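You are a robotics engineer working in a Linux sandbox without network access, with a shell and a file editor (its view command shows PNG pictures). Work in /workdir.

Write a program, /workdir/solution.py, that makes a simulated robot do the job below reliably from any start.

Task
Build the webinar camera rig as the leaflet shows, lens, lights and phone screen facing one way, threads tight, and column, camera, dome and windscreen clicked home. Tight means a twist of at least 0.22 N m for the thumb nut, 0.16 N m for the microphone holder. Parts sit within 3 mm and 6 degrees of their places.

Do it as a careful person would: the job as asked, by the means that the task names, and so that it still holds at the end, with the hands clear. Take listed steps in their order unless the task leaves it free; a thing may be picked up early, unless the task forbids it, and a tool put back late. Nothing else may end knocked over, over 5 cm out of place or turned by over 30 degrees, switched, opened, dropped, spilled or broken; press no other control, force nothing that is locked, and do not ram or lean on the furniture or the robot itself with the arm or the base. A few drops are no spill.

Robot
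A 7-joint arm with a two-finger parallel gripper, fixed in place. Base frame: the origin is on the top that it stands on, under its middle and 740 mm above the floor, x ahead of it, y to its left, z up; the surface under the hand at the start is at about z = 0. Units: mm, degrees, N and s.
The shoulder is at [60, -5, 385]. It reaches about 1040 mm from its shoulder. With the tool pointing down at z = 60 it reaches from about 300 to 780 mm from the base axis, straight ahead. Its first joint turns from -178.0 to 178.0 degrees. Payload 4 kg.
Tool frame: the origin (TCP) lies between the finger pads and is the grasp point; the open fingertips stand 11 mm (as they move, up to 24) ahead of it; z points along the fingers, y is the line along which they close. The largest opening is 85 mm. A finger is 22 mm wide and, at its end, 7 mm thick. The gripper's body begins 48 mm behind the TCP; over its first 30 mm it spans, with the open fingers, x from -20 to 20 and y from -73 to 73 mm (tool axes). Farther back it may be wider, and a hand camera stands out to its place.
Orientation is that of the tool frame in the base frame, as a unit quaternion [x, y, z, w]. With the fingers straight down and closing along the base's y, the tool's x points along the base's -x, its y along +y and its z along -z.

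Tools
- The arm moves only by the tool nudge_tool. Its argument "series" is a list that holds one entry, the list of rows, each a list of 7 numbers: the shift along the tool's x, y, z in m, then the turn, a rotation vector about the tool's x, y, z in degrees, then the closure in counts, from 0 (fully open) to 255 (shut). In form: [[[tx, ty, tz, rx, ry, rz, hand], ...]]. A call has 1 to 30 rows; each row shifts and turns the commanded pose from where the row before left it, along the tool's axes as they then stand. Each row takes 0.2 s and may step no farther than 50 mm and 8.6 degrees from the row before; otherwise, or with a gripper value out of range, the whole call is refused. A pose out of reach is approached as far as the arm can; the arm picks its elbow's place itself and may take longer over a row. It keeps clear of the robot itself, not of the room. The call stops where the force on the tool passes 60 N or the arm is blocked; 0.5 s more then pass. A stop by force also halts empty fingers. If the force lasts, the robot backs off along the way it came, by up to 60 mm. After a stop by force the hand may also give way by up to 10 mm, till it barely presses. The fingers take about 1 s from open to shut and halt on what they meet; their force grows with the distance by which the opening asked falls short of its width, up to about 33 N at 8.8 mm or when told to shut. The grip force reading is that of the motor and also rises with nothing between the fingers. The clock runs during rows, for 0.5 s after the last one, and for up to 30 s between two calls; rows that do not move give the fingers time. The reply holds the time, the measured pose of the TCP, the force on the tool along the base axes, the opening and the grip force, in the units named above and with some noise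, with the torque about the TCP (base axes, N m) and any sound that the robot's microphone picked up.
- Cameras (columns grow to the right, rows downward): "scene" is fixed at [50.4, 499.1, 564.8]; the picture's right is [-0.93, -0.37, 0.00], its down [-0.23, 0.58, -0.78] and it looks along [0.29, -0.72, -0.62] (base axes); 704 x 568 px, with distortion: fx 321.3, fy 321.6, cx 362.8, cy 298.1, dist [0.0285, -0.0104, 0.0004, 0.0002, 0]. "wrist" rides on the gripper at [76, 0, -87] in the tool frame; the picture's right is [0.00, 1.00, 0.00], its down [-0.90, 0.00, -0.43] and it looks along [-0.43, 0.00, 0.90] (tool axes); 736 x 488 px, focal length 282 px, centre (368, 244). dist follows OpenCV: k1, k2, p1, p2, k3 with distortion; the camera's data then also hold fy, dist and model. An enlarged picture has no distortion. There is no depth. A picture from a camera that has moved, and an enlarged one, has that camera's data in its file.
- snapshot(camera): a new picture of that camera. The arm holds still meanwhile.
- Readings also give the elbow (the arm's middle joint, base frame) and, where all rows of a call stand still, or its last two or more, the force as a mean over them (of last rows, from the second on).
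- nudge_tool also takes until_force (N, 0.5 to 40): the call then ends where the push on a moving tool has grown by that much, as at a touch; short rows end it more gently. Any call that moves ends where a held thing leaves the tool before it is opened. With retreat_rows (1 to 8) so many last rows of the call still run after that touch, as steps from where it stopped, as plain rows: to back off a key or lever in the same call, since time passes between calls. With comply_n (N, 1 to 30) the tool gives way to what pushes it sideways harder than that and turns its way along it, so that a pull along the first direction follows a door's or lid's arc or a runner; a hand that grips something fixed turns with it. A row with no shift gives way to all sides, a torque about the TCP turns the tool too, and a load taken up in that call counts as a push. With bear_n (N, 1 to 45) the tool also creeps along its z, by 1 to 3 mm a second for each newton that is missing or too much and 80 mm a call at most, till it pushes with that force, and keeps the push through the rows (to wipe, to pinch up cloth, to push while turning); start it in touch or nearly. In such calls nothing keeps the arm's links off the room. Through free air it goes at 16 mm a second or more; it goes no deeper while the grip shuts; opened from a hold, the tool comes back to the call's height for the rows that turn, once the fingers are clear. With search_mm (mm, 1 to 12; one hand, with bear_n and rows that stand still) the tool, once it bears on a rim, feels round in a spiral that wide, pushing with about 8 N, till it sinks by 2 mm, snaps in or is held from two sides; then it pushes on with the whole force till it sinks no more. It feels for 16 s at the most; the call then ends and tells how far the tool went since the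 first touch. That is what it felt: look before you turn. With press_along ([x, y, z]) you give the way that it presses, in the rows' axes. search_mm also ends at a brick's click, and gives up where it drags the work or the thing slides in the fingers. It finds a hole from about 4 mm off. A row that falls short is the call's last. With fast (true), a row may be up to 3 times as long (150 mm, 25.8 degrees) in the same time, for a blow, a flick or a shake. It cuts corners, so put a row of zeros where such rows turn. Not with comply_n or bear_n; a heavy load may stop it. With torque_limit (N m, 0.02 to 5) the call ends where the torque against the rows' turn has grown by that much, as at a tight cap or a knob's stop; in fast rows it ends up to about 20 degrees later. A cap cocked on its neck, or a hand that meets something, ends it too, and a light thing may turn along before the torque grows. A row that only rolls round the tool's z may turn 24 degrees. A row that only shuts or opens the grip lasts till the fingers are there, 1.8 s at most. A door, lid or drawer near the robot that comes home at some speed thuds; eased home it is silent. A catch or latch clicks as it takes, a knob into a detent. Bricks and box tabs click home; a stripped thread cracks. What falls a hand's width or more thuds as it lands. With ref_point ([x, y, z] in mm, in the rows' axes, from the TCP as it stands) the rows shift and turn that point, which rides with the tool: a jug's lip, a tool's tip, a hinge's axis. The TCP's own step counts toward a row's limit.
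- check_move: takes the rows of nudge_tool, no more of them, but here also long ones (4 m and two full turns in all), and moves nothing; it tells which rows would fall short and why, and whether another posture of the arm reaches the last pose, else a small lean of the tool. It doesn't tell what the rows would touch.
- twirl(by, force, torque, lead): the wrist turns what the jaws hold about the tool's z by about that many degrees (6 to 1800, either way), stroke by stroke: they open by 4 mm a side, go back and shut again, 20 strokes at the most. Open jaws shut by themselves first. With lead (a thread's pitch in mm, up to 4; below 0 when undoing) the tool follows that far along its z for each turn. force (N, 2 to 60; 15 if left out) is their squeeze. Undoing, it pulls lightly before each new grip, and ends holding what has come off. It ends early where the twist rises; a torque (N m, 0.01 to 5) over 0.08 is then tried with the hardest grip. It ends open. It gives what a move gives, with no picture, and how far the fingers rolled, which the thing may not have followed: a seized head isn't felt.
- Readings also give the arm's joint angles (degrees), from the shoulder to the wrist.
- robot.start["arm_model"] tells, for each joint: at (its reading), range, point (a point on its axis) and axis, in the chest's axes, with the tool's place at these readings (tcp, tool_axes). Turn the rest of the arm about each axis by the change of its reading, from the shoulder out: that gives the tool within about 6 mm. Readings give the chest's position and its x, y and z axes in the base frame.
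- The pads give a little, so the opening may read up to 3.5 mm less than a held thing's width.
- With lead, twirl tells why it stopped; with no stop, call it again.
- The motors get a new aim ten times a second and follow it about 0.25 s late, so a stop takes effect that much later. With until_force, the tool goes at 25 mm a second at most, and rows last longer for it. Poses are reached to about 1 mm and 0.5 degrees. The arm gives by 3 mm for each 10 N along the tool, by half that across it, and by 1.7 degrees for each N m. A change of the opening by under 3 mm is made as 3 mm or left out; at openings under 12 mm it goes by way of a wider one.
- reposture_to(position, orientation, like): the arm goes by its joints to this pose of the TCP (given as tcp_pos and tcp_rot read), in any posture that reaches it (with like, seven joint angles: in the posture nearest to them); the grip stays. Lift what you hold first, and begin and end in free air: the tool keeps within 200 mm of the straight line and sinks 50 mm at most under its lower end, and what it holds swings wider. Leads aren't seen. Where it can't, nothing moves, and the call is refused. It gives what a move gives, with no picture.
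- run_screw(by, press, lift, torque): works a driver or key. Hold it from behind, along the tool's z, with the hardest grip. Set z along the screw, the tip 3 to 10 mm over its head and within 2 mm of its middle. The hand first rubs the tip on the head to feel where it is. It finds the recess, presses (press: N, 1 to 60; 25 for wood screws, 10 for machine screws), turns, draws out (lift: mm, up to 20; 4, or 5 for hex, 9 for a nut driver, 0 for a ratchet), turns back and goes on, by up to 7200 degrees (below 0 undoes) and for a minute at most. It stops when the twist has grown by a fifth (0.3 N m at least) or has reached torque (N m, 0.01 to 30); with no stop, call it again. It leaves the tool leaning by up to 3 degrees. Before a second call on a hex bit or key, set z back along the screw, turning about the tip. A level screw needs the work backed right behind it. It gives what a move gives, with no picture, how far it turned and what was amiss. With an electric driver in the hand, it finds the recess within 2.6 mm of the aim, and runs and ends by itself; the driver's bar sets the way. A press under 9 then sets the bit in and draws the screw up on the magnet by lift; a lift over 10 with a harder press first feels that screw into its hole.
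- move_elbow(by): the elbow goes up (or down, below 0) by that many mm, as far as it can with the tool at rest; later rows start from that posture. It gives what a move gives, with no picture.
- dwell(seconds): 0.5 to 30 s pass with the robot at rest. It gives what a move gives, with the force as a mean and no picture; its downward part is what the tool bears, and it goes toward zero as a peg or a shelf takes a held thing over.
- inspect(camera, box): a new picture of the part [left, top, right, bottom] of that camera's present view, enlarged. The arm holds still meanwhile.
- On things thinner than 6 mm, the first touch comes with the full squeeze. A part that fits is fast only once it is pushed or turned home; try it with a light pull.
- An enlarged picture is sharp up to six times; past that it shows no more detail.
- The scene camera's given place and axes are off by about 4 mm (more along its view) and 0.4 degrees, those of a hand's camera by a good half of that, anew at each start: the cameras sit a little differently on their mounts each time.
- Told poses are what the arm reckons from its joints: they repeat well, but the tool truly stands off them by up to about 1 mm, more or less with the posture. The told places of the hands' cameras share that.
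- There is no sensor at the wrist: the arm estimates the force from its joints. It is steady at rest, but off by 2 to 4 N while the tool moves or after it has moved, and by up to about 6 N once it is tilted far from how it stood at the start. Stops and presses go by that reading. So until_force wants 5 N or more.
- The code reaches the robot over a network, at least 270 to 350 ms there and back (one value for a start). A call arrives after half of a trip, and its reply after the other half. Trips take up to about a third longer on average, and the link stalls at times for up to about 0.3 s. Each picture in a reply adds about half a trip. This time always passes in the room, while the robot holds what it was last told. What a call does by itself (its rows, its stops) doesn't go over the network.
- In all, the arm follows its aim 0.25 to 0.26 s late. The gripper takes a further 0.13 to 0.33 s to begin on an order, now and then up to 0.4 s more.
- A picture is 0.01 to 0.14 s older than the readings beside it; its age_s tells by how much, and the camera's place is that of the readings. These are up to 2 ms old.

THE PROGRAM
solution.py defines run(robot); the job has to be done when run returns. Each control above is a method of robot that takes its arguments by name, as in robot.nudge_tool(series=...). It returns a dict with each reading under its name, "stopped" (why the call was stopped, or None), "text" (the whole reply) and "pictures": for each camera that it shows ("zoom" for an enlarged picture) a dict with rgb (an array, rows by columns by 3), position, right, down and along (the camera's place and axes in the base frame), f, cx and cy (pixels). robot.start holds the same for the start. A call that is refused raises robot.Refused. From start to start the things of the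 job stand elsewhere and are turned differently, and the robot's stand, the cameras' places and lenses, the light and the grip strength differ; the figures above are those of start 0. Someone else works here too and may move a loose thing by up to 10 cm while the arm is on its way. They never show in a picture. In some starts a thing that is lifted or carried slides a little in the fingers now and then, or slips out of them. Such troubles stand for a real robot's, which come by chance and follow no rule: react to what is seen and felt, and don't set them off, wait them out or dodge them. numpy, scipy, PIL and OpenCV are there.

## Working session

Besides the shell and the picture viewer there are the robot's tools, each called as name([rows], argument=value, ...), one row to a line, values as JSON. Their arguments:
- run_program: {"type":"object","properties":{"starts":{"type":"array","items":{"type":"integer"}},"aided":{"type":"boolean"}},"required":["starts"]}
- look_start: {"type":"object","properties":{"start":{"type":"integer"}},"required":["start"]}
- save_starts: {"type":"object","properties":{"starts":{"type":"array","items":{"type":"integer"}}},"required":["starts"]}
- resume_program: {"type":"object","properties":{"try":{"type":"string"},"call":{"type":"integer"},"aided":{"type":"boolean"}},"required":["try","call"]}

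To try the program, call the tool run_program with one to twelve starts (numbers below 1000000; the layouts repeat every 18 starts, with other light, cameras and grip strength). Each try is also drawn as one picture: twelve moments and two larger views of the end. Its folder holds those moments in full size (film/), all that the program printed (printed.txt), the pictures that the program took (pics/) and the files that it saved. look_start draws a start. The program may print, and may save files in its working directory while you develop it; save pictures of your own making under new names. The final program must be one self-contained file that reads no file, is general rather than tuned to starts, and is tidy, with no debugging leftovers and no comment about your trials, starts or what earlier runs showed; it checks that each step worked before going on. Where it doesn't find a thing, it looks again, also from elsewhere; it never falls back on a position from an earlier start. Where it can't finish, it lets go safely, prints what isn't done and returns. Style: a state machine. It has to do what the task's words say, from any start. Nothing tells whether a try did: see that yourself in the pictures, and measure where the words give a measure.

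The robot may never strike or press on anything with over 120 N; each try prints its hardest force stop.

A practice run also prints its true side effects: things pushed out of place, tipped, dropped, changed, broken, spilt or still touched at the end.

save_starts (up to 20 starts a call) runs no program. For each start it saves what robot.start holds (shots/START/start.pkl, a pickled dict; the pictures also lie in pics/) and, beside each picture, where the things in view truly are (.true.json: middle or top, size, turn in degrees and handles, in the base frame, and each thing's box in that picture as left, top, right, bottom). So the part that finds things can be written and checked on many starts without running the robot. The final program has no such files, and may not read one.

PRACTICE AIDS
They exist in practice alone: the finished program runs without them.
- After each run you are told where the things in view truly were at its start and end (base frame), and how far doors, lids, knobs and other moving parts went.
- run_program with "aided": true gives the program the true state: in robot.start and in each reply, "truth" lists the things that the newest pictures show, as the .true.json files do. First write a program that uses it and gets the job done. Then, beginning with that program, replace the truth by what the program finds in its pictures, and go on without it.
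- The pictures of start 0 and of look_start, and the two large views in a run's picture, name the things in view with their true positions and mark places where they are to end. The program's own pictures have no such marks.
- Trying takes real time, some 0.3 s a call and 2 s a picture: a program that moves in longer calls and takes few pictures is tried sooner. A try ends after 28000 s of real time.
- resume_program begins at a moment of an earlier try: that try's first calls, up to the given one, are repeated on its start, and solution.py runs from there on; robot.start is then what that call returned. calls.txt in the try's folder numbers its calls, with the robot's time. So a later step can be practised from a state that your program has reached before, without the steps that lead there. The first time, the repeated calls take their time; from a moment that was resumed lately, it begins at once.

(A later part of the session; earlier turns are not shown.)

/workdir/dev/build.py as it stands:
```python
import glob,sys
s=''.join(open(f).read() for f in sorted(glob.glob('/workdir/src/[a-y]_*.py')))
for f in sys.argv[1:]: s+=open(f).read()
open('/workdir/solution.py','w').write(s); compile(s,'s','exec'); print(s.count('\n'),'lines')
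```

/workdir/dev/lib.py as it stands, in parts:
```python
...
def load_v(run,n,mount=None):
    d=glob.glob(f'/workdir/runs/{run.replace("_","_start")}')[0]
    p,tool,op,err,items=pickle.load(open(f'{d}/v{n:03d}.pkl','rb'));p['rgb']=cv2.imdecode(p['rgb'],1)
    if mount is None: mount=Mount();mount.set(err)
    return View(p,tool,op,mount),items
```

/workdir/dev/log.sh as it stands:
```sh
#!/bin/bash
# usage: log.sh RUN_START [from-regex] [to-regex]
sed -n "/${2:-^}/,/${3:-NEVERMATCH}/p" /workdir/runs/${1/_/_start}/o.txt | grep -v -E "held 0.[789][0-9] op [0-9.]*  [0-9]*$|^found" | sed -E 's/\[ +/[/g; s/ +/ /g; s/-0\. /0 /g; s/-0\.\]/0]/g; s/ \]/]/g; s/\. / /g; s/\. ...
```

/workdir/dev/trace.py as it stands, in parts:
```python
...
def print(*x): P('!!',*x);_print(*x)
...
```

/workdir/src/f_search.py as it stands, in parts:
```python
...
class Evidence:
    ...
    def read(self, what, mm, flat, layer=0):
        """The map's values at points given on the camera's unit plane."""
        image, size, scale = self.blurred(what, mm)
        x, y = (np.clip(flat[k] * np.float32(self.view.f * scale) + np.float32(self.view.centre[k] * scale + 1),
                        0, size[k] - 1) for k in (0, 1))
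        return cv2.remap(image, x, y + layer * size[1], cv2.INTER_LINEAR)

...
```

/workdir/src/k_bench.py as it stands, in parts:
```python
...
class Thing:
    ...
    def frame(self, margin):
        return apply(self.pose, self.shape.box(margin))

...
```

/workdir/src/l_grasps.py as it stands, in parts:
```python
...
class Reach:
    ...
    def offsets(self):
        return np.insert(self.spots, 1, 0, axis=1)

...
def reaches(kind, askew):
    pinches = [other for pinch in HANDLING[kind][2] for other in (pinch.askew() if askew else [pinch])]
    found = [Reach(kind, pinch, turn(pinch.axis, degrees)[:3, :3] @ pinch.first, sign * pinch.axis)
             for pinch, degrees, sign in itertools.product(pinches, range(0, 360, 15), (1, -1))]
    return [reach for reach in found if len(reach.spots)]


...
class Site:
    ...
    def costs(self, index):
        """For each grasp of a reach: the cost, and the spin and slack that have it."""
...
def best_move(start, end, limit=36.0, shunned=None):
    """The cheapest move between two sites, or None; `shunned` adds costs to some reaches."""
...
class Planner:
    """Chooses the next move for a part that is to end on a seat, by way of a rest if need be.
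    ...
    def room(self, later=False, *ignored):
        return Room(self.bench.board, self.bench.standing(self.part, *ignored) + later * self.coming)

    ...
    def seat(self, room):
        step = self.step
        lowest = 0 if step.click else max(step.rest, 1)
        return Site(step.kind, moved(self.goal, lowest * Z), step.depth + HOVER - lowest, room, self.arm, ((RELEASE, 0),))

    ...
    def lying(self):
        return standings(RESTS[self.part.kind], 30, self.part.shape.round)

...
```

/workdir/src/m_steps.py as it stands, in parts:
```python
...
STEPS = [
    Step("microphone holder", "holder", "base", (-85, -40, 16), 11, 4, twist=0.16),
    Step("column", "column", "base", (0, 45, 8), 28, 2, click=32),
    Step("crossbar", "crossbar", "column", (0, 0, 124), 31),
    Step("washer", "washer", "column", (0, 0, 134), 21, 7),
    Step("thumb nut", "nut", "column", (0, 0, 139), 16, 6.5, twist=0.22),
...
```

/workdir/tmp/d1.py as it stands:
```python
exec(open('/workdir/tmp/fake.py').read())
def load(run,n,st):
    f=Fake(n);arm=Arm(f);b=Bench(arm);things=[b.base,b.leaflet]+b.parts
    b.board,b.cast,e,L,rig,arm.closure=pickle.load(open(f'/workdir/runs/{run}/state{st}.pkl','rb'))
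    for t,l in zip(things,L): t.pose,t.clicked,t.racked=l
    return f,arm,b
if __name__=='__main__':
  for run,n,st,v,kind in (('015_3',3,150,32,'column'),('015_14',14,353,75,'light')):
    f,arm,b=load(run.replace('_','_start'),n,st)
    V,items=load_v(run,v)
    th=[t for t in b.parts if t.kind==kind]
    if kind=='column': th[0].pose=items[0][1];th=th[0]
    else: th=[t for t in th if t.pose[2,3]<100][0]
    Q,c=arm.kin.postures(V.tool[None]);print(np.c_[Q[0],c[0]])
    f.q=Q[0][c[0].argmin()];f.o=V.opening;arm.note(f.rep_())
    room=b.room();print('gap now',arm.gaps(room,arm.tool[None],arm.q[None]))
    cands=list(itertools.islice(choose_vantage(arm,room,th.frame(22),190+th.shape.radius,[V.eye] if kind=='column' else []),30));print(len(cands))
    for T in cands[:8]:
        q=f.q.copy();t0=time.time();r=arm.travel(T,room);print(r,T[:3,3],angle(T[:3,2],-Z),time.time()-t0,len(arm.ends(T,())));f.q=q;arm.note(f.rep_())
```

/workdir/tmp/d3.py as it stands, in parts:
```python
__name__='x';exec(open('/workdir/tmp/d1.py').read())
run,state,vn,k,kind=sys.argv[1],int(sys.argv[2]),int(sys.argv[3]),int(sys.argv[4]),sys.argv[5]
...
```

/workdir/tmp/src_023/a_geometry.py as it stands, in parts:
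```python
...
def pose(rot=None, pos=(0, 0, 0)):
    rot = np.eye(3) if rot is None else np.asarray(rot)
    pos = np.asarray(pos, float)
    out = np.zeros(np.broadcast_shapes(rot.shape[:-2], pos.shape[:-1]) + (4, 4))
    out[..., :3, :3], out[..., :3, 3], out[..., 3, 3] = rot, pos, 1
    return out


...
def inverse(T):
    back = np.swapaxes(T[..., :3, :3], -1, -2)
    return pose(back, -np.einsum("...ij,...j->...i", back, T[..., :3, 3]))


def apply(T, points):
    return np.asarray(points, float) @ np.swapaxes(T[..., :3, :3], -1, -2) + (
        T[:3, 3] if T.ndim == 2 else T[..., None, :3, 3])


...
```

View /workdir/tmp/a.jpg

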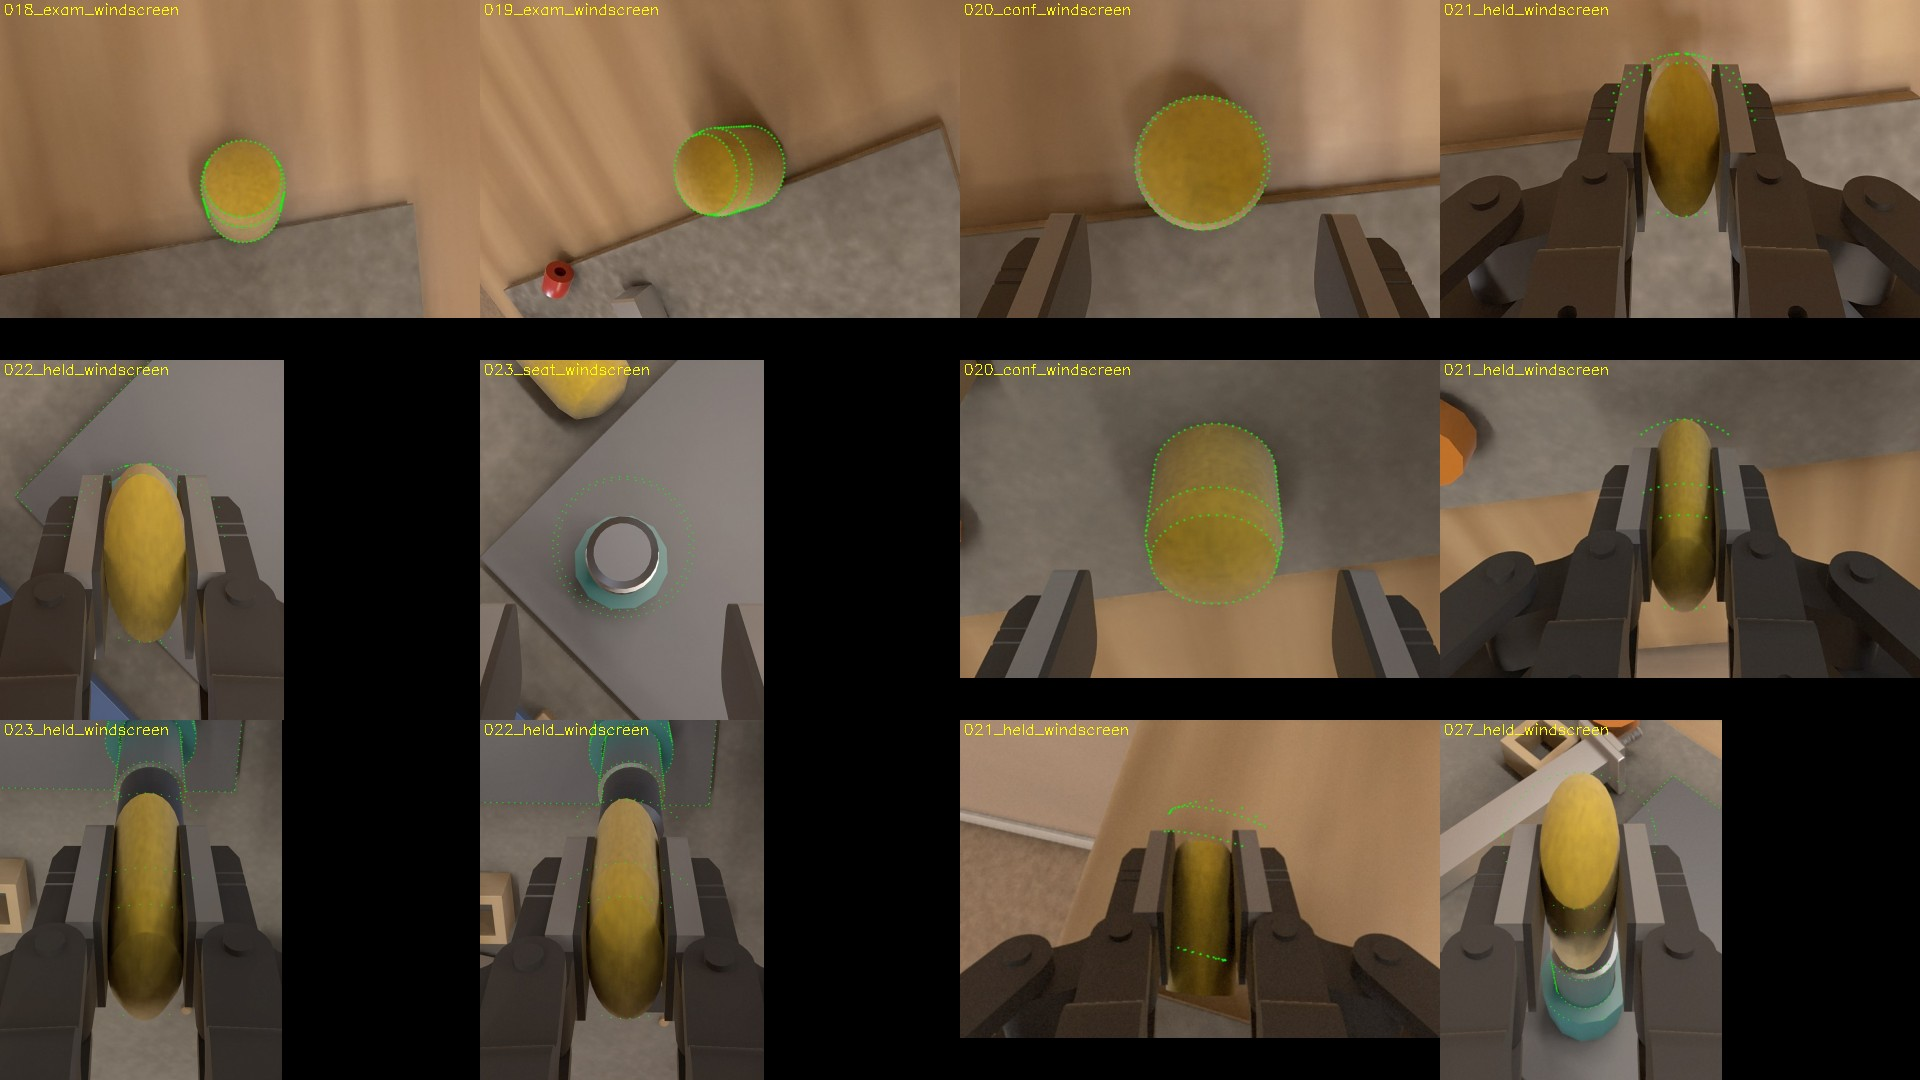

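```bash
cd /workdir; python3 dev/build.py dev/trace.py; rm -rf tmp/src_025; cp -r src tmp/src_025
```

```text
2917 lines
```

run_program(starts=[54,55,56,57,58,59])

```text
start 54: the program ran to its end; ended at 1831 s after 774 calls; force stops 0; side effects: none; picture: runs/025_start54/film.png
truly, at the start (base frame, mm): crossbar middle [564.0, 82.0, 29.0], turned 135.0 degrees; thick washer middle [700.0, -50.0, 19.0], turned 135.0 degrees; video light middle [396.0, 141.0, 28.0], turned -115.0 degrees; diffuser middle [421.0, 237.0, 41.0], turned 135.0 degrees; video light middle [331.0, 233.0, 20.0], turned -128.0 degrees; diffuser middle [343.0, 315.0, 41.0], turned 135.0 degrees; pencil microphone middle [769.0, -177.0, 52.0], turned -178.0 degrees; phone cradle middle [276.0, 92.0, 25.0], turned 135.0 degrees; pink phone middle [198.0, 170.0, 75.0], turned 135.0 degrees; square column middle [722.0, -275.0, 23.0], turned -131.0 degrees; thumb nut middle [544.0, -232.0, 17.0], turned 139.0 degrees; small camera middle [643.0, -357.0, 36.0], turned 124.0 degrees; signal dome middle [607.0, -249.0, 17.0], turned -82.0 degrees; microphone holder middle [653.0, -166.0, 28.0], turned 106.0 degrees; foam windscreen middle [798.0, -214.0, 29.0], turned -140.0 degrees; rig parts board middle [484.0, 4.0, 15.0], turned 135.0 degrees
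truly, at the end (base frame, mm): crossbar middle [442.0, -39.0, 149.0], turned 135.0 degrees; video light middle [502.0, -141.0, 178.0], turned 134.0 degrees; diffuser middle [506.0, -137.0, 197.0], turned 134.0 degrees; video light middle [340.0, 22.0, 178.0], turned 135.0 degrees; diffuser middle [343.0, 25.0, 197.0], turned -45.0 degrees; pencil microphone middle [542.0, -60.0, 84.0], turned 81.0 degrees; phone cradle middle [425.0, 58.0, 32.0], turned 135.0 degrees; pink phone middle [425.0, 58.0, 91.0], turned 135.0 degrees; square column middle [421.0, -60.0, 90.0], turned -45.0 degrees; thumb nut middle [421.0, -60.0, 164.0], turned 2.0 degrees; small camera middle [468.0, -14.0, 169.0], turned 134.0 degrees; signal dome middle [462.0, -19.0, 202.0], turned 149.0 degrees; microphone holder middle [541.0, -60.0, 44.0], turned 138.0 degrees; foam windscreen middle [542.0, -60.0, 123.0], turned 91.0 degrees; rig parts board middle [484.0, 4.0, 15.0], turned 135.0 degrees
thumb nut: the part has moved
thumb nut: the part isn't to be seen
right light: no clear way with the part
The rig is built.

start 55: the program ran to its end; ended at 1430 s after 581 calls; force stops 0; side effects: none; picture: runs/025_start55/film.png
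truly, at the start (base frame, mm): crossbar middle [290.0, 507.0, 29.0], turned 180.0 degrees; thick washer middle [480.0, 510.0, 19.0], turned 180.0 degrees; video light middle [28.0, 577.0, 17.0], turned -153.0 degrees; diffuser middle [80.0, 515.0, 41.0], turned 180.0 degrees; video light middle [51.0, 390.0, 20.0], turned -12.0 degrees; diffuser middle [-30.0, 515.0, 41.0], turned 180.0 degrees; pencil microphone middle [313.0, 241.0, 52.0], turned 103.0 degrees; phone cradle middle [80.0, 310.0, 25.0], turned 180.0 degrees; pink phone middle [-30.0, 310.0, 75.0], turned 180.0 degrees; square column middle [574.0, 556.0, 19.0], turned 90.0 degrees; thumb nut middle [712.0, 530.0, 10.0], turned 92.0 degrees; small camera middle [716.0, 436.0, 28.0], turned 29.0 degrees; signal dome middle [551.0, 461.0, 17.0], turned 70.0 degrees; microphone holder middle [550.0, 357.0, 28.0], turned -140.0 degrees; foam windscreen middle [679.0, 307.0, 29.0], turned -102.0 degrees; red lead middle [-303.0, 320.0, 3.0]
truly, at the end (base frame, mm): crossbar middle [290.0, 335.0, 149.0], turned 180.0 degrees; thick washer middle [290.0, 305.0, 153.0], turned -150.0 degrees; video light middle [418.0, 500.0, 20.0], turned 90.0 degrees; diffuser middle [80.0, 515.0, 41.0], turned 180.0 degrees; video light middle [405.0, 305.0, 178.0], turned -179.0 degrees; diffuser middle [-30.0, 515.0, 41.0], turned 180.0 degrees; pencil microphone middle [313.0, 241.0, 52.0], turned 103.0 degrees; phone cradle middle [80.0, 310.0, 25.0], turned 180.0 degrees; pink phone middle [-30.0, 310.0, 75.0], turned 180.0 degrees; square column middle [290.0, 305.0, 90.0], turned 0.0 degrees; thumb nut middle [290.0, 305.0, 164.0], turned -78.0 degrees; small camera middle [290.0, 370.0, 169.0], turned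 -180.0 degrees; signal dome middle [290.0, 363.0, 202.0], turned 174.0 degrees; microphone holder middle [375.0, 390.0, 44.0], turned 112.0 degrees; foam windscreen middle [679.0, 307.0, 29.0], turned -102.0 degrees; red lead middle [-303.0, 320.0, 3.0]
Not done: right light, left diffuser, right diffuser, cradle, microphone, phone, windscreen

start 56: the program ran to its end; ended at 1767 s after 802 calls; force stops 0; side effects: none; picture: runs/025_start56/film.png
truly, at the start (base frame, mm): crossbar middle [290.0, 457.0, 29.0], turned 180.0 degrees; thick washer middle [480.0, 460.0, 19.0], turned 180.0 degrees; video light middle [80.0, 375.0, 46.0], turned 180.0 degrees; diffuser middle [80.0, 465.0, 41.0], turned 180.0 degrees; video light middle [-116.0, 451.0, 20.0], turned -3.0 degrees; diffuser middle [-30.0, 465.0, 41.0], turned 180.0 degrees; pencil microphone middle [627.0, 448.0, 52.0], turned -73.0 degrees; phone cradle middle [73.0, 292.0, 25.0], turned 135.0 degrees; pink phone middle [-30.0, 260.0, 75.0], turned 180.0 degrees; square column middle [493.0, 217.0, 23.0], turned -174.0 degrees; thumb nut middle [678.0, 417.0, 17.0], turned 22.0 degrees; small camera middle [535.0, 395.0, 36.0], turned -88.0 degrees; signal dome middle [465.0, 170.0, 9.0], turned -1.0 degrees; microphone holder middle [572.0, 194.0, 28.0], turned -93.0 degrees; foam windscreen middle [731.0, 520.0, 18.0], turned 89.0 degrees; rig base middle [290.0, 300.0, 26.0], turned 180.0 degrees
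truly, at the end (base frame, mm): crossbar middle [291.0, 285.0, 149.0], turned -180.0 degrees; thick washer middle [290.0, 255.0, 153.0], turned -90.0 degrees; video light middle [406.0, 255.0, 178.0], turned 180.0 degrees; diffuser middle [407.0, 259.0, 197.0], turned 0.0 degrees; video light middle [176.0, 256.0, 178.0], turned -180.0 degrees; diffuser middle [177.0, 261.0, 197.0], turned -179.0 degrees; pencil microphone middle [376.0, 340.0, 84.0], turned 175.0 degrees; phone cradle middle [210.0, 341.0, 32.0], turned -180.0 degrees; pink phone middle [211.0, 341.0, 91.0], turned -180.0 degrees; square column middle [290.0, 255.0, 90.0], turned 0.0 degrees; thumb nut middle [290.0, 255.0, 164.0], turned -167.0 degrees; small camera middle [291.0, 321.0, 169.0], turned -180.0 degrees; signal dome middle [291.0, 313.0, 202.0], turned 155.0 degrees; microphone holder middle [375.0, 340.0, 44.0], turned 160.0 degrees; foam windscreen middle [376.0, 340.0, 123.0], turned -109.0 degrees; rig base middle [290.0, 300.0, 26.0], turned 180.0 degrees
camera: the part has moved
camera: the part isn't to be seen
right light: no clear way with the part
right light: no clear way with the part
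right light: no clear way with the part
right light: no clear way with the part
The rig is built.

start 57: the program ran to its end; ended at 1626 s after 650 calls; force stops 0; side effects: none; picture: runs/025_start57/film.png
truly, at the start (base frame, mm): crossbar middle [290.0, 457.0, 29.0], turned 180.0 degrees; thick washer middle [480.0, 460.0, 19.0], turned 180.0 degrees; video light middle [106.0, 413.0, 20.0], turned 104.0 degrees; diffuser middle [80.0, 465.0, 41.0], turned 180.0 degrees; video light middle [-109.0, 486.0, 20.0], turned -95.0 degrees; diffuser middle [-30.0, 465.0, 41.0], turned 180.0 degrees; pencil microphone middle [480.0, 324.0, 52.0], turned -69.0 degrees; phone cradle middle [81.0, 308.0, 25.0], turned -42.0 degrees; pink phone middle [-30.0, 260.0, 75.0], turned 180.0 degrees; square column middle [565.0, 481.0, 22.0], turned 124.0 degrees; thumb nut middle [672.0, 252.0, 17.0], turned 136.0 degrees; small camera middle [570.0, 192.0, 36.0], turned 163.0 degrees; signal dome middle [472.0, 192.0, 17.0], turned -114.0 degrees; microphone holder middle [624.0, 521.0, 25.0], turned -86.0 degrees; foam windscreen middle [539.0, 423.0, 29.0], turned 85.0 degrees; rig leaflet middle [365.0, 24.0, 133.0], turned 177.0 degrees
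truly, at the end (base frame, mm): crossbar middle [290.0, 285.0, 149.0], turned -180.0 degrees; video light middle [405.0, 256.0, 178.0], turned -180.0 degrees; diffuser middle [406.0, 261.0, 197.0], turned 1.0 degrees; video light middle [175.0, 255.0, 178.0], turned -179.0 degrees; diffuser middle [175.0, 259.0, 197.0], turned -179.0 degrees; pencil microphone middle [375.0, 341.0, 84.0], turned -152.0 degrees; phone cradle middle [209.0, 341.0, 32.0], turned 0.0 degrees; pink phone middle [210.0, 341.0, 91.0], turned -180.0 degrees; square column middle [290.0, 255.0, 90.0], turned 0.0 degrees; thumb nut middle [290.0, 255.0, 164.0], turned 175.0 degrees; small camera middle [290.0, 321.0, 169.0], turned -180.0 degrees; signal dome middle [290.0, 313.0, 202.0], turned 158.0 degrees; microphone holder middle [375.0, 340.0, 44.0], turned 175.0 degrees; foam windscreen middle [375.0, 341.0, 123.0], turned -140.0 degrees; rig leaflet middle [365.0, 24.0, 133.0], turned 177.0 degrees; rig base middle [290.0, 300.0, 26.0], turned -180.0 degrees
windscreen: the part isn't on its seat
windscreen: the part isn't to be seen
The rig is built.

start 58: the program ran to its end; ended at 1468 s after 686 calls; force stops 0; side effects: none; picture: runs/025_start58/film.png
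truly, at the start (base frame, mm): crossbar middle [507.0, 310.0, 29.0], turned 90.0 degrees; thick washer middle [510.0, 120.0, 19.0], turned 90.0 degrees; video light middle [425.0, 520.0, 46.0], turned 90.0 degrees; diffuser middle [515.0, 520.0, 41.0], turned 90.0 degrees; video light middle [474.0, 687.0, 20.0], turned -84.0 degrees; diffuser middle [515.0, 630.0, 41.0], turned 90.0 degrees; pencil microphone middle [496.0, -86.0, 52.0], turned 115.0 degrees; phone cradle middle [351.0, 528.0, 25.0], turned -42.0 degrees; pink phone middle [310.0, 630.0, 75.0], turned 90.0 degrees; square column middle [331.0, -129.0, 15.0], turned -89.0 degrees; thumb nut middle [570.0, 54.0, 10.0], turned 37.0 degrees; small camera middle [235.0, 35.0, 36.0], turned -128.0 degrees; signal dome middle [400.0, 55.0, 17.0], turned 179.0 degrees; microphone holder middle [408.0, -39.0, 28.0], turned 64.0 degrees; foam windscreen middle [261.0, -46.0, 29.0], turned 71.0 degrees; rig leaflet middle [87.0, 405.0, 133.0], turned 92.0 degrees
truly, at the end (base frame, mm): crossbar middle [335.0, 310.0, 149.0], turned 90.0 degrees; video light middle [305.0, 195.0, 178.0], turned 90.0 degrees; diffuser middle [310.0, 196.0, 197.0], turned 90.0 degrees; video light middle [306.0, 425.0, 178.0], turned 87.0 degrees; diffuser middle [311.0, 424.0, 197.0], turned -93.0 degrees; pencil microphone middle [390.0, 226.0, 84.0], turned 90.0 degrees; phone cradle middle [390.0, 390.0, 32.0], turned 90.0 degrees; pink phone middle [390.0, 391.0, 91.0], turned 90.0 degrees; square column middle [305.0, 310.0, 90.0], turned 180.0 degrees; thumb nut middle [305.0, 310.0, 164.0], turned -175.0 degrees; small camera middle [371.0, 310.0, 169.0], turned 90.0 degrees; signal dome middle [363.0, 310.0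, 202.0], turned -60.0 degrees; microphone holder middle [390.0, 225.0, 44.0], turned -179.0 degrees; foam windscreen middle [390.0, 226.0, 123.0], turned 67.0 degrees; rig leaflet middle [87.0, 405.0, 133.0], turned 92.0 degrees; rig base middle [350.0, 310.0, 26.0], turned 90.0 degrees
left light: the part doesn't go in
The rig is built.

start 59: the program ran to its end; ended at 1470 s after 633 calls; force stops 0; side effects: none; picture: runs/025_start59/film.png
truly, at the start (base frame, mm): crossbar middle [340.0, 457.0, 29.0], turned 180.0 degrees; thick washer middle [530.0, 460.0, 19.0], turned 180.0 degrees; video light middle [231.0, 221.0, 36.0], turned 5.0 degrees; diffuser middle [130.0, 465.0, 41.0], turned 180.0 degrees; video light middle [81.0, 333.0, 20.0], turned -126.0 degrees; diffuser middle [20.0, 465.0, 41.0], turned 180.0 degrees; pencil microphone middle [681.0, 414.0, 52.0], turned -118.0 degrees; phone cradle middle [69.0, 545.0, 12.0], turned 8.0 degrees; pink phone middle [20.0, 260.0, 75.0], turned 180.0 degrees; square column middle [526.0, 300.0, 23.0], turned 39.0 degrees; thumb nut middle [509.0, 197.0, 17.0], turned -69.0 degrees; small camera middle [592.0, 228.0, 36.0], turned -153.0 degrees; signal dome middle [648.0, 298.0, 17.0], turned 167.0 degrees; microphone holder middle [712.0, 227.0, 28.0], turned -101.0 degrees; foam windscreen middle [692.0, 469.0, 29.0], turned 173.0 degrees
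truly, at the end (base frame, mm): crossbar middle [340.0, 285.0, 149.0], turned 180.0 degrees; video light middle [455.0, 254.0, 178.0], turned 179.0 degrees; diffuser middle [455.0, 258.0, 197.0], turned -1.0 degrees; video light middle [225.0, 256.0, 178.0], turned 179.0 degrees; diffuser middle [225.0, 260.0, 197.0], turned 179.0 degrees; pencil microphone middle [426.0, 340.0, 84.0], turned 44.0 degrees; phone cradle middle [260.0, 341.0, 32.0], turned 180.0 degrees; pink phone middle [259.0, 341.0, 91.0], turned 179.0 degrees; square column middle [340.0, 255.0, 90.0], turned 90.0 degrees; thumb nut middle [340.0, 255.0, 164.0], turned 107.0 degrees; small camera middle [341.0, 321.0, 169.0], turned 179.0 degrees; signal dome middle [341.0, 313.0, 202.0], turned 143.0 degrees; microphone holder middle [425.0, 340.0, 44.0], turned 40.0 degrees; foam windscreen middle [426.0, 340.0, 123.0], turned 17.0 degrees
cradle: the part has moved
cradle: the part has moved
The rig is built.
```

```bash
cd /workdir; W=170 dev/log.sh 025_55 "== right light" | grep -v -E "^ (held|confirm)" | head -60; echo; W=170 dev/log.sh 025_56 "== right light" "== left diff" | grep -v -E "^ (confirm)" | head -60
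```

```text
== right light call 328 base [0 0 0][0 0 0] t 953.50 cpu 263 real 1894
 examine light 0.83 [263 -184 16] tilt 102 [-0.6 1.8 1][-1.5 -0.6 0.7] [68 69]
 plan rest 2.03 tilt 13>0 w 74.0 slack 7.0 at [0 12 41] [-240.4 -34.3 20.1] cpu 272
 #345 [5] t=1013 h=0.2 F=[-0.3 0.0 -0.3] row 8: TOUCH 
 examine light 0.75 [-273 -17 20] tilt 89 [0.1 0.1 -0.7][0 -0.7 -0.1] [73 74]
 plan rest 1.46 tilt 1>0 w 74.0 slack 7.0 at [0 8 41] [-91.5 -104 20.1] cpu 281
 #366 [5] t=1054 h=-0.4 F=[-1.9 -0.3 1.4] row 8: TOUCH 
 examine light 0.78 [-128 -104 20] tilt 89 [-0.1 -0.3 0.3][0.5 -0.3 0.3] [78 79]
 plan rest 1.46 tilt 1>0 w 74.0 slack 7.0 at [0 8 41] [-91.5 -104 20.1] cpu 289
 #387 [5] t=1089 h=-0.0 F=[0.8 1.2 0.5] row 8: TOUCH 
 examine light 0.80 [-128 -105 20] tilt 90 [-0.5 -0.3 -0.7][0.4 -0.3 0.2] [83 84]
 plan rest 1.46 tilt 0>0 w 74.0 slack 7.0 at [0 8 41] [-91.5 -104 20.1] cpu 296
 #408 [5] t=1124 h=-0.2 F=[-0.7 -1.1 -0.2] row 8: TOUCH 
 examine light 0.80 [-128 -104 19] tilt 90 [0.1 -0.2 -0.7][0.3 0.1 0.1] [88 89]
 plan rest 1.46 tilt 0>0 w 74.0 slack 7.0 at [0 8 41] [-91.5 -104 20.1] cpu 304
 #427 [5] t=1157 h=-0.2 F=[-0.3 0.0 0.6] row 8: TOUCH 
 examine light 0.75 [-128 -104 20] tilt 89 [-0.1 -0.3 0.3][0.3 -0.4 0.1] [93 94]
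 plan rest 1.46 tilt 1>0 w 74.0 slack 7.0 at [0 8 41] [-91.5 -104 20.1] cpu 313
 #448 [5] t=1194 h=0.4 F=[-1.2 0.9 1.3] row 8: TOUCH 
 examine light 0.71 [-127 -104 21] tilt 89 [-0.5 0.5 0.1][0 -0.8 0.2] [98 99]
 plan rest 1.46 tilt 1>0 w 74.0 slack 7.0 at [0 8 41] [-91.5 -104 20.1] cpu 323
 #469 [5] t=1230 h=0.7 F=[0.3 -0.3 -1.5] row 8: TOUCH 
 examine light 0.79 [-128 -103 20] tilt 90 [0.4 -0.1 -0.7][0.5 -0.2 0.1] [103 104]
 plan rest 1.46 tilt 0>0 w 74.0 slack 7.0 at [0 8 41] [-91.5 -104 20.1] cpu 333
 #490 [5] t=1268 h=0.2 F=[-0.8 -1.6 -0.1] row 8: TOUCH 
 examine light 0.80 [-129 -104 19] tilt 90 [-0.1 -0.1 -1][-0.5 -0.4 0.2] [108 109]
 plan rest 1.46 tilt 0>0 w 74.0 slack 7.0 at [0 8 41] [-91.5 -104 20.1] cpu 342
 #511 [5] t=1305 h=-0.2 F=[0.0 -0.6 1.3] row 8: TOUCH 
 examine light 0.79 [-128 -103 20] tilt 90 [-0.5 -0.1 -0.5][0 -0.4 0.2] [113 114]
 plan rest 1.46 tilt 0>0 w 74.0 slack 7.0 at [0 8 41] [-91.5 -104 20.1] cpu 352
 #532 [5] t=1342 h=0.0 F=[-0.8 -0.4 -0.3] row 8: TOUCH 
 examine light 0.76 [-129 -104 20] tilt 89 [-0.1 -0.2 -0.4][0.1 -1 0.3] [118 119]
 plan rest 1.46 tilt 1>0 w 74.0 slack 7.0 at [0 8 41] [-91.5 -104 20.1] cpu 361
 #553 [5] t=1379 h=1.2 F=[1.1 -0.5 1.2] row 8: TOUCH 
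 examine light 0.77 [-128 -104 20] tilt 89 [-0.1 -0.3 -1.5][-0.1 -0.5 0.3] [123 124]
 plan rest 1.46 tilt 1>0 w 74.0 slack 7.0 at [0 8 41] [-91.5 -104 20.1] cpu 372
 #574 [5] t=1416 h=0.3 F=[-0.4 -0.8 0.1] row 8: TOUCH 
 examine light 0.75 [-128 -104 19] tilt 90 [-0.2 -0.4 -1.2][0.5 -0.6 0.2] [128 129]
 plan rest 1.46 tilt 0>0 w 74.0 slack 7.0 at [0 8 41] [-91.5 -104 20.1] cpu 375
!! Not done: right light left diffuser right diffuser cradle microphone phone windscreen

== right light call 395 base [0 0 0][0 0 0] t 1015.00 cpu 281 real 2066
 examine light 0.79 [407 -106 19] tilt 94 [-0.8 -0.4 0.5][-0.3 -0.6 0.9] [82 83]
 plan rest 5.37 tilt 8>75 w 56.0 slack 7.0 at [22.5 15.9 45] [-138.3 -143.6 45.3] cpu 287
 #414 [5] t=1057 h=-0.0 F=[-0.4 -4.7 2.2] row 8: TOUCH 
 examine light 0.77 [-121 -111 45] tilt 90 [0 0.1 -0.1][0.1 0.3 0.2] [87 88]
 plan final 9.35 tilt 30>90 w 56.0 slack 7.0 at [46 -9.4 45] cpu 292
!! right light: no clear way with the part
 #436 [5] t=1100 h=0.2 F=[-1.2 -1.8 2.6] row 8: TOUCH 
 examine light 0.78 [-121 -113 46] tilt 90 [0.8 0.2 0][0 -0.4 -1.1] [93 94]
 plan final 10.34 tilt 45>90 w 56.0 slack 7.0 at [46 -7.2 45] cpu 304
!! right light: no clear way with the part
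 #458 [5] t=1148 h=0.4 F=[0.7 -1.8 1.0] row 8: TOUCH 
 examine light 0.75 [-120 -113 45] tilt 90 [-0.4 -0.5 -0.4][-0.2 0.2 -0.1] [99 100]
 plan final 10.34 tilt 45>90 w 56.0 slack 7.0 at [46 -7.2 45] cpu 316
!! right light: no clear way with the part
 #480 [5] t=1197 h=0.5 F=[0.4 -2.6 2.0] row 8: TOUCH 
 examine light 0.78 [-120 -112 45] tilt 90 [0.2 0.2 -0.2][-0.1 0 0] [105 106]
 plan rest 4.92 tilt 60>30 w 56.0 slack 7.0 at [23.2 -17.5 45] [-146.2 -143.6 20.3] cpu 332
 #500 [5] t=1240 h=0.5 F=[1.7 -2.8 1.6] row 8: TOUCH 
 examine light 0.82 [-129 -112 20] tilt 90 [0.2 0.1 -0.4][0.2 0 -0.1] [110 111]
 plan final 3.72 tilt 30>59 w 74.0 slack 7.0 at [0 -8.6 38.4] cpu 336
!! right light: no clear way with the part
 #523 [5] t=1296 h=0.5 F=[1.7 -3.2 0.4] row 8: TOUCH 
 examine light 0.79 [-233 -73 20] tilt 90 [0.3 0.6 -0.2][0 -0.1 0.3] [116 117]
 plan rest 1.59 tilt 0>0 w 74.0 slack 7.0 at [0 -8 45] [-231.6 -77.8 20.2] cpu 355
 #545 [5] t=1337 h=12.5 F=[1.5 -2.8 0.0] row 3: TOUCH 
 examine light 0.74 [-204 -95 26] tilt 70 [1.6 -0.7 -19.5][10.2 17.2 -0.8] [121 122]
 plan final 2.16 tilt 40>29 w 74.0 slack 7.0 at [0 -2.2 48.9] cpu 359
 aligned: seat moved [0.5 -0.2 0] off [-0.7 0.7 19.7][0.2 0.4 -0.3]
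 #568 [7] t=1376 h=17.5 F=[0.5 -3.1 2.1] row 4: TOUCH 
 #570 [9 3.5] t=1383 h=0.7 F=[1.7 -3.1 2.2] row 8: SANK went: [1.0 -1.5 -16.5]
 inserted [-0.2 -0.8 0.8][-0.1 0.3 -0.3] 
 seat True 0.70 [0.6 0.2 0.5][-0.7 0 0.4] [127 128]
== left diffuser call 578 base [0 0 0][0 0 0] t 1391.40 cpu 364 real 2731
```

View /workdir/runs/025_start57/film.png

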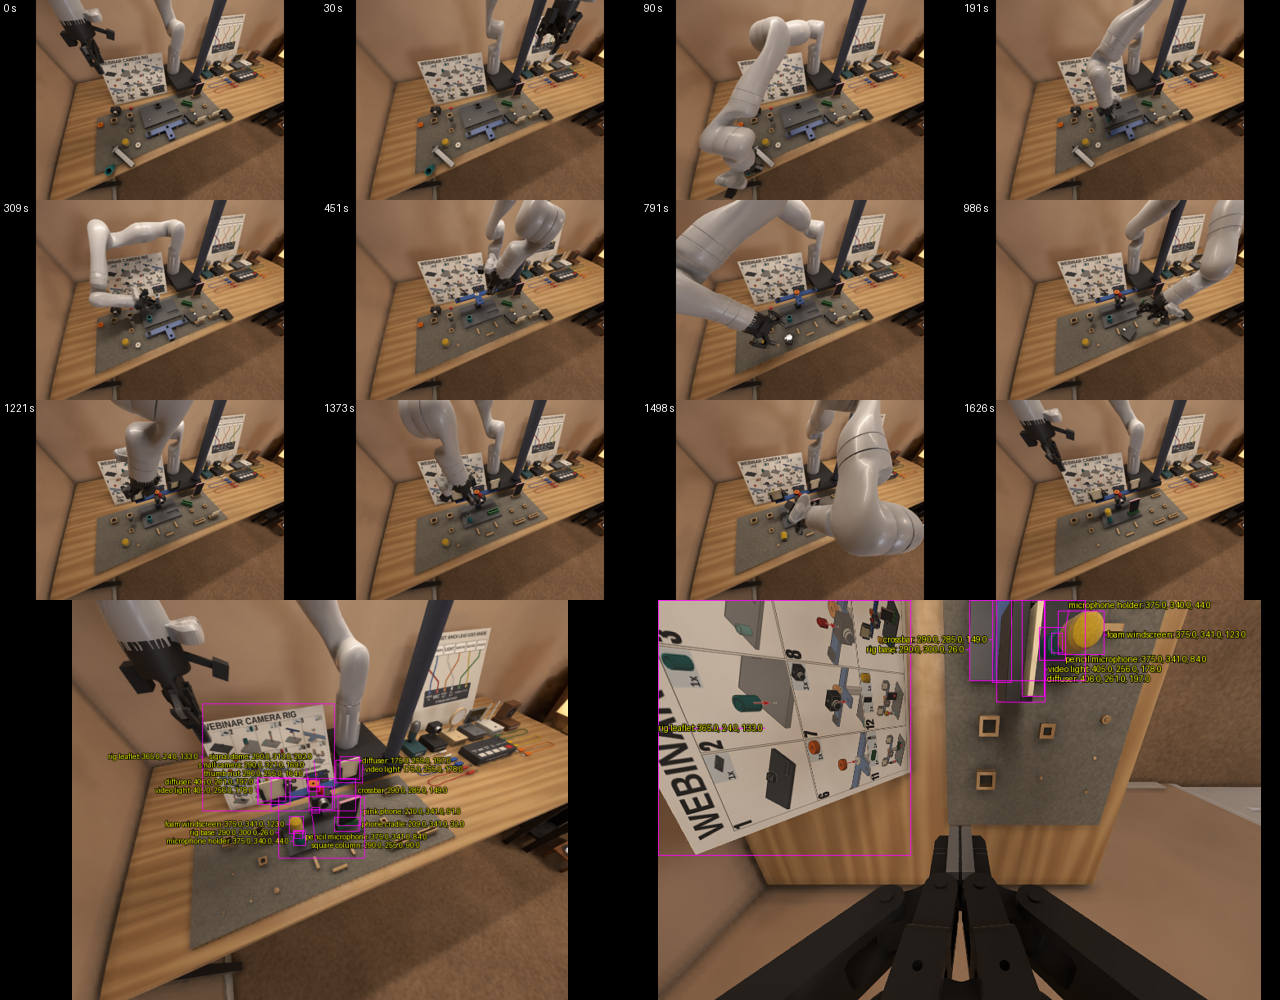

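```bash
cd /workdir; cat tmp/fake.py; cat src/g_arm.py; cat > tmp/p5.py <<'E'
__name__='x';exec(open('/workdir/tmp/d1.py').read())
run,state,vn=sys.argv[1],int(sys.argv[2]),int(sys.argv[3])
f,arm,b=load(run.replace('_','_start'),4,state)
V,items=load_v(run,vn)
part=min([t for t in b.parts if t.kind=='light'],key=lambda t:t.pose[2,3]);part.pose=items[0][1]
step=STEPS[8];seat=[t for t in b.parts if t.kind=='crossbar'][0].pose@step.place
pl=Planner(arm,b,part,step,seat,[]);room=pl.room()
start,end=pl.start(room),pl.seat(room)
print('seat',seat[:3,3],'leaflet',apply(inverse(b.board),b.leaflet.pose[:3,3]))
for k in np.argsort(end.bounds)[:22]:
    r=end.reaches[k];c=r.cost+end.costs(k)[0]
    print(k,'w',r.width,'along',r.frame[:3,2],'close',r.frame[:3,1],'cost %.1f'%c.min(),'rough %.1f'%end.least[k],'at',(r.frame@pose(None,r.offsets[c.argmin()]))[:3,3])
rests=pl.rests(pl.lying(),room)
print(len(rests))
out=[]
for r in rests:
    m=best_move(r,end,36)
    if m: a=best_move(start,r,36);out.append((round(m.cost,1),a and round(a.cost,1),apply(inverse(b.board),r.T[:3,3]).round(),(b.board[:3,:3].T@r.T[:3,2]).round(1),r.T[2,:3].round()))
for o in sorted(out,key=lambda o:o[0])[:20]: print(o)
E
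OMP_NUM_THREADS=1 timeout 500 python3 tmp/p5.py 025_55 328 78
```

```text
# dry run of motion planning with a kinematic stand-in
exec(open('/workdir/dev/lib.py').read())
class Fake:
    class Refused(Exception):pass
    def __init__(s,n):
        s.start=pickle.load(open(f'/workdir/shots/{n}/start.pkl','rb'));s.start['truth']=json.load(open(f'/workdir/shots/{n}/pics/000_scene.true.json'))['things']
        s.K=Kinematics(s.start);s.q=np.array(s.start['joint angles']);s.t=0;s.o=85;s.rep=0
    def rep_(s):
        T=s.K.forward(s.q)[0];return {'tcp_pos':T[:3,3],'tcp_rot':Rotation.from_matrix(T[:3,:3]).as_quat(),'joint angles':s.q.round(),'opening':s.o,'ft_force':[0,0,0],'stopped':None,'time_s':round(s.t,1),'text':''}
    def nudge_tool(s,series,**k):
        T=s.K.forward(s.q)[0];P=[]
        for r in series[0]:
            assert np.linalg.norm(r[:3])<=.05 and np.linalg.norm(r[3:6])<=8.6
            T=T@pose(Rotation.from_rotvec(r[3:6],degrees=True).as_matrix(),np.array(r[:3])*1000);P.append(T)
        s.q=s.K.follow(s.q,P)[-1];s.t+=.2*len(P)+.8;s.o=85*(1-r[6]/255);return s.rep_()
    def reposture_to(s,position,orientation,like):
        s.t+=np.abs(s.q-like).max()/20+.8;s.q=np.array(like);s.rep+=1;return s.rep_()
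    def inspect(s,camera,box):
        p=dict(s.start['pictures']['wrist']);z=736/(box[2]-box[0]);e=s.K.forward(s.q)[0]@EYE;p.update(f=282*z,cx=(368-box[0])*z,cy=(244-box[1])*z,position=e[:3,3],right=e[:3,0],down=e[:3,1],along=e[:3,2]);s.t+=.5
        return {'pictures':{'zoom':p}}
    def snapshot(s,camera):
        s.t+=.5;return {'pictures':{camera:s.start['pictures'][camera]}}
# -------------------------------------------------------------- kinematics

def about_z(a):
    c, s, o = np.cos(a), np.sin(a), np.zeros_like(a)
    return np.stack([c, -s, o, s, c, o, o, o, o + 1], -1).reshape(a.shape + (3, 3))


def about_y(a):
    c, s, o = np.cos(a), np.sin(a), np.zeros_like(a)
    return np.stack([c, o, s, o, o + 1, o, -s, o, c], -1).reshape(a.shape + (3, 3))


def wrapped(a):
    return (a + 180) % 360 - 180


class Kinematics:
    """The arm as a shoulder, an elbow and a wrist; joint angles in degrees."""

    SWIVELS = np.array([0, -15, 15, -30, 30, -50, 50])

    def __init__(self, start):
        model = start["arm_model"]
        self.limits = np.array(model["range"], float)
        self.points = np.array(model["point"], float) + start["chest position"]
        self.axes = unit(np.array(model["axis"], float))
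        self.tool = pose(Rotation.from_matrix(np.transpose(model["tool_axes"])).as_matrix(),
                         np.add(model["tcp"], start["chest position"]))
        self.tool, self.points, self.axes = self.forward(-np.array(model["at"]))
        self.shoulder = np.r_[self.points[0, :2], self.points[1, 2]]
        heights = np.r_[self.points[[1, 3, 5], 2], self.tool[2, 3]]
        self.upper, self.fore, self.hand = np.diff(heights)

    def forward(self, q):
        """The tool's pose, and a point on each joint's axis with that axis."""
        turns = Rotation.from_rotvec(self.axes * np.asarray(q)[:, None], degrees=True).as_matrix()
        rot, pos, points, axes = np.eye(3), np.zeros(3), [], []
        for point, axis, step in zip(self.points, self.axes, turns):
            points.append(rot @ point + pos)
            axes.append(rot @ axis)
            pos = pos + rot @ (point - step @ point)
            rot = rot @ step
        return pose(rot, pos) @ self.tool, np.array(points), np.array(axes)

    def postures(self, tools):
        """For each tool pose, joint angles at several elbow places and both wrist bends, with their costs."""
        wrist = tools[:, :3, 3] - self.hand * tools[:, :3, 2] - self.shoulder
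        span = np.linalg.norm(wrist, axis=1)[:, None, None]
        line = unit(wrist)[:, None]
        foot = (self.upper ** 2 - self.fore ** 2 + span ** 2) / (2 * span)
        up = unit(Z - line[..., 2:] * line)
        swivel = np.radians(self.SWIVELS)[:, None]
        elbow = foot * line + np.sqrt(np.maximum(self.upper ** 2 - foot ** 2, 0)) * (
            np.cos(swivel) * up + np.sin(swivel) * np.cross(line, up))
        q1, q2 = np.arctan2(elbow[..., 1], elbow[..., 0]), np.radians(angle(elbow, Z))
        rot = about_z(q1) @ about_y(q2)
        fore = np.einsum("nmji,nmj->nmi", rot, unit(wrist[:, None] - elbow))
        q3, q4 = -np.arctan2(fore[..., 1], fore[..., 0]), np.radians(angle(fore, Z))
        rest = np.swapaxes(rot @ about_z(-q3) @ about_y(q4), -1, -2) @ (tools[:, None, :3, :3] @ self.tool[:3, :3].T)
        q = np.degrees(np.stack([q1, q2, q3, q4, -np.arctan2(rest[..., 1, 2], rest[..., 0, 2]),
                                 np.radians(angle(rest[..., 2], Z)), -np.arctan2(rest[..., 2, 1], -rest[..., 2, 0])], -1))
        q = np.concatenate([q, wrapped(q * [1, 1, 1, 1, 1, -1, 1] + [0, 0, 0, 0, 180, 0, 180])], 1)
        cost = self.strain(q) + np.tile(np.square(self.SWIVELS / 50), 2)
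        return q, np.where(span[:, 0] < self.upper + self.fore - 3, cost, np.inf)

    def play(self, q):
        """How far each joint is from its nearer stop."""
        return np.minimum(q - self.limits[:, 0], self.limits[:, 1] - q)

    def strain(self, q):
        """How awkward a posture is: near a stop, stretched out, or with the wrist straight or bent back."""
        room = self.play(q)
        cost = np.sum(np.square(np.maximum(1 - room / [20, 15, 20, 30, 25, 14, 25], 0)), -1) * 3
        cost += 3 * np.square(np.maximum(1 - np.abs(q[..., 5]) / 25, 0)) + 1.5 * (q[..., 5] < 0)
        return np.where(room.min(-1) > 2, cost, np.inf)

    def follow(self, q, tools):
        """The joint angles that the arm goes through along a path, moving least; None if it can't."""
        path, least = [], np.minimum(self.play(q) - 1, 2)
        for goal in tools:
            for _ in range(8):
                now, points, axes = self.forward(q)
                error = np.r_[(goal[:3, 3] - now[:3, 3]) / 300,
                              Rotation.from_matrix(goal[:3, :3] @ now[:3, :3].T).as_rotvec()]
                if np.abs(error).max() < 0.002:
                    break
                J = np.hstack([np.cross(axes, now[:3, 3] - points) / 300, axes]).T
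                q = q + np.clip(np.degrees(J.T @ np.linalg.solve(J @ J.T + 1e-4 * np.eye(6), error)), -20, 20)
            else:
                return None
            if np.any(self.play(q) < least):
                return None
            path.append(q)


seat [174.76 304.82 140.72] leaflet [-95.62 231.21   1.47]
3 w 74.0 along [ 0.    0.26 -0.97] close [-1. -0. -0.] cost 1.5 rough 0.1 at [ 0.   -0.97 48.63]
2 w 74.0 along [ 0.    0.26 -0.97] close [1. 0. 0.] cost 1.6 rough 0.2 at [ 0.   -0.97 48.63]
5 w 74.0 along [ 0.    0.5  -0.87] close [-1. -0. -0.] cost 1.6 rough 0.3 at [ 0.   -2.23 48.87]
1 w 74.0 along [ 0.  0. -1.] close [-1. -0. -0.] cost 1.7 rough 0.4 at [ 0.    0.   54.54]
68 w 14.0 along [ 0.26  0.   -0.97] close [0. 1. 0.] cost 1.8 rough 0.2 at [ 0.59  5.   65.75]
69 w 14.0 along [ 0.26  0.   -0.97] close [-0. -1. -0.] cost 1.8 rough 0.2 at [ 0.59  5.   65.75]
0 w 74.0 along [ 0.  0. -1.] close [1. 0. 0.] cost 1.8 rough 0.5 at [ 0.    0.   54.54]
49 w 14.0 along [ 0.  0. -1.] close [-0. -1. -0.] cost 1.9 rough 0.4 at [ 0.    5.   58.96]
48 w 14.0 along [ 0.  0. -1.] close [0. 1. 0.] cost 1.9 rough 0.4 at [ 0.    5.   58.96]
66 w 14.0 along [ 0.5   0.   -0.87] close [0. 1. 0.] cost 1.9 rough 0.3 at [-5.25  5.   68.1 ]
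67 w 14.0 along [ 0.5   0.   -0.87] close [-0. -1. -0.] cost 1.9 rough 0.3 at [-5.25  5.   68.1 ]
4 w 74.0 along [ 0.    0.5  -0.87] close [1. 0. 0.] cost 2.0 rough 0.6 at [ 0.   -2.23 48.87]
7 w 74.0 along [ 0.    0.71 -0.71] close [-1. -0. -0.] cost 2.1 rough 0.7 at [ 0.   -3.95 48.95]
6 w 74.0 along [ 0.    0.71 -0.71] close [1. 0. 0.] cost 2.4 rough 1.0 at [ 0.   -3.95 48.95]
50 w 14.0 along [-0.26  0.   -0.97] close [0. 1. 0.] cost 2.4 rough 0.8 at [-0.59  5.   65.75]
51 w 14.0 along [-0.26  0.   -0.97] close [-0. -1. -0.] cost 2.4 rough 0.8 at [-0.59  5.   65.75]
52 w 14.0 along [-0.5   0.   -0.87] close [0. 1. 0.] cost 2.8 rough 1.2 at [ 5.25  5.   68.1 ]
53 w 14.0 along [-0.5   0.   -0.87] close [-0. -1. -0.] cost 2.8 rough 1.2 at [ 5.25  5.   68.1 ]
64 w 14.0 along [ 0.71  0.   -0.71] close [0. 1. 0.] cost 2.9 rough 0.7 at [-4.66  5.   74.87]
65 w 14.0 along [ 0.71  0.   -0.71] close [-0. -1. -0.] cost 3.0 rough 0.8 at [-4.66  5.   74.87]
9 w 74.0 along [ 0.    0.87 -0.5 ] close [-1. -0. -0.] cost 3.1 rough 1.2 at [ 0.    2.61 37.72]
8 w 74.0 along [ 0.    0.87 -0.5 ] close [1. 0. 0.] cost 3.5 rough 1.6 at [ 0.    2.61 37.72]
96
(np.float64(3.2), None, array([-120., -102.,   45.]), array([ 0.9, -0.5,  0. ]), array([-1.,  0.,  0.]))
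(np.float64(3.3), None, array([-117., -136.,   45.]), array([ 1., -0.,  0.]), array([-1.,  0.,  0.]))
(np.float64(3.4), None, array([-232.,  -78.,   20.]), array([ 0.9, -0.5,  0. ]), array([ 0., -1.,  0.]))
(np.float64(3.4), None, array([-288.,  -68.,   20.]), array([ 0.,  1., -0.]), array([ 0., -1.,  0.]))
(np.float64(3.4), None, array([-262.,  -56.,   20.]), array([-0.5,  0.9, -0. ]), array([ 0., -1.,  0.]))
(np.float64(3.5), None, array([-242.,   24.,   20.]), array([ 0.5, -0.9,  0. ]), array([ 0., -1.,  0.]))
(np.float64(3.5), None, array([ 116., -136.,   45.]), array([-1.,  0., -0.]), array([-1.,  0.,  0.]))
(np.float64(3.5), None, array([  8., -86.,  45.]), array([ 0.9, -0.5,  0. ]), array([-1.,  0.,  0.]))
(np.float64(3.5), None, array([ -56., -146.,   45.]), array([-0.9,  0.5, -0. ]), array([-1.,  0.,  0.]))
(np.float64(3.6), None, array([-165., -104.,   20.]), array([ 1., -0.,  0.]), array([ 0., -1.,  0.]))
(np.float64(3.7), None, array([ -88., -122.,   20.]), array([-0.9,  0.5, -0. ]), array([ 0., -1.,  0.]))
(np.float64(3.9), None, array([  32., -146.,   45.]), array([0.9, 0.5, 0. ]), array([-1.,  0.,  0.]))
(np.float64(4.0), None, array([-128., -102.,   45.]), array([ 0.9, -0.5,  0. ]), array([1., 0., 0.]))
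(np.float64(4.1), None, array([-117., -136.,   45.]), array([ 1., -0.,  0.]), array([1., 0., 0.]))
(np.float64(4.2), None, array([ -32., -146.,   45.]), array([-0.9,  0.5, -0. ]), array([1., 0., 0.]))
(np.float64(4.4), None, array([-110., -144.,   20.]), array([-0.5,  0.9, -0. ]), array([ 0., -1.,  0.]))
(np.float64(4.4), None, array([ 116., -136.,   45.]), array([-1.,  0., -0.]), array([1., 0., 0.]))
(np.float64(4.5), None, array([  24., -110.,   45.]), array([ 0.9, -0.5,  0. ]), array([1., 0., 0.]))
(np.float64(4.6), None, array([  24., -154.,   45.]), array([0.9, 0.5, 0. ]), array([1., 0., 0.]))
(np.float64(5.0), None, array([-274.,  -96.,   20.]), array([0.5, 0.9, 0. ]), array([ 0., -1.,  0.]))
```

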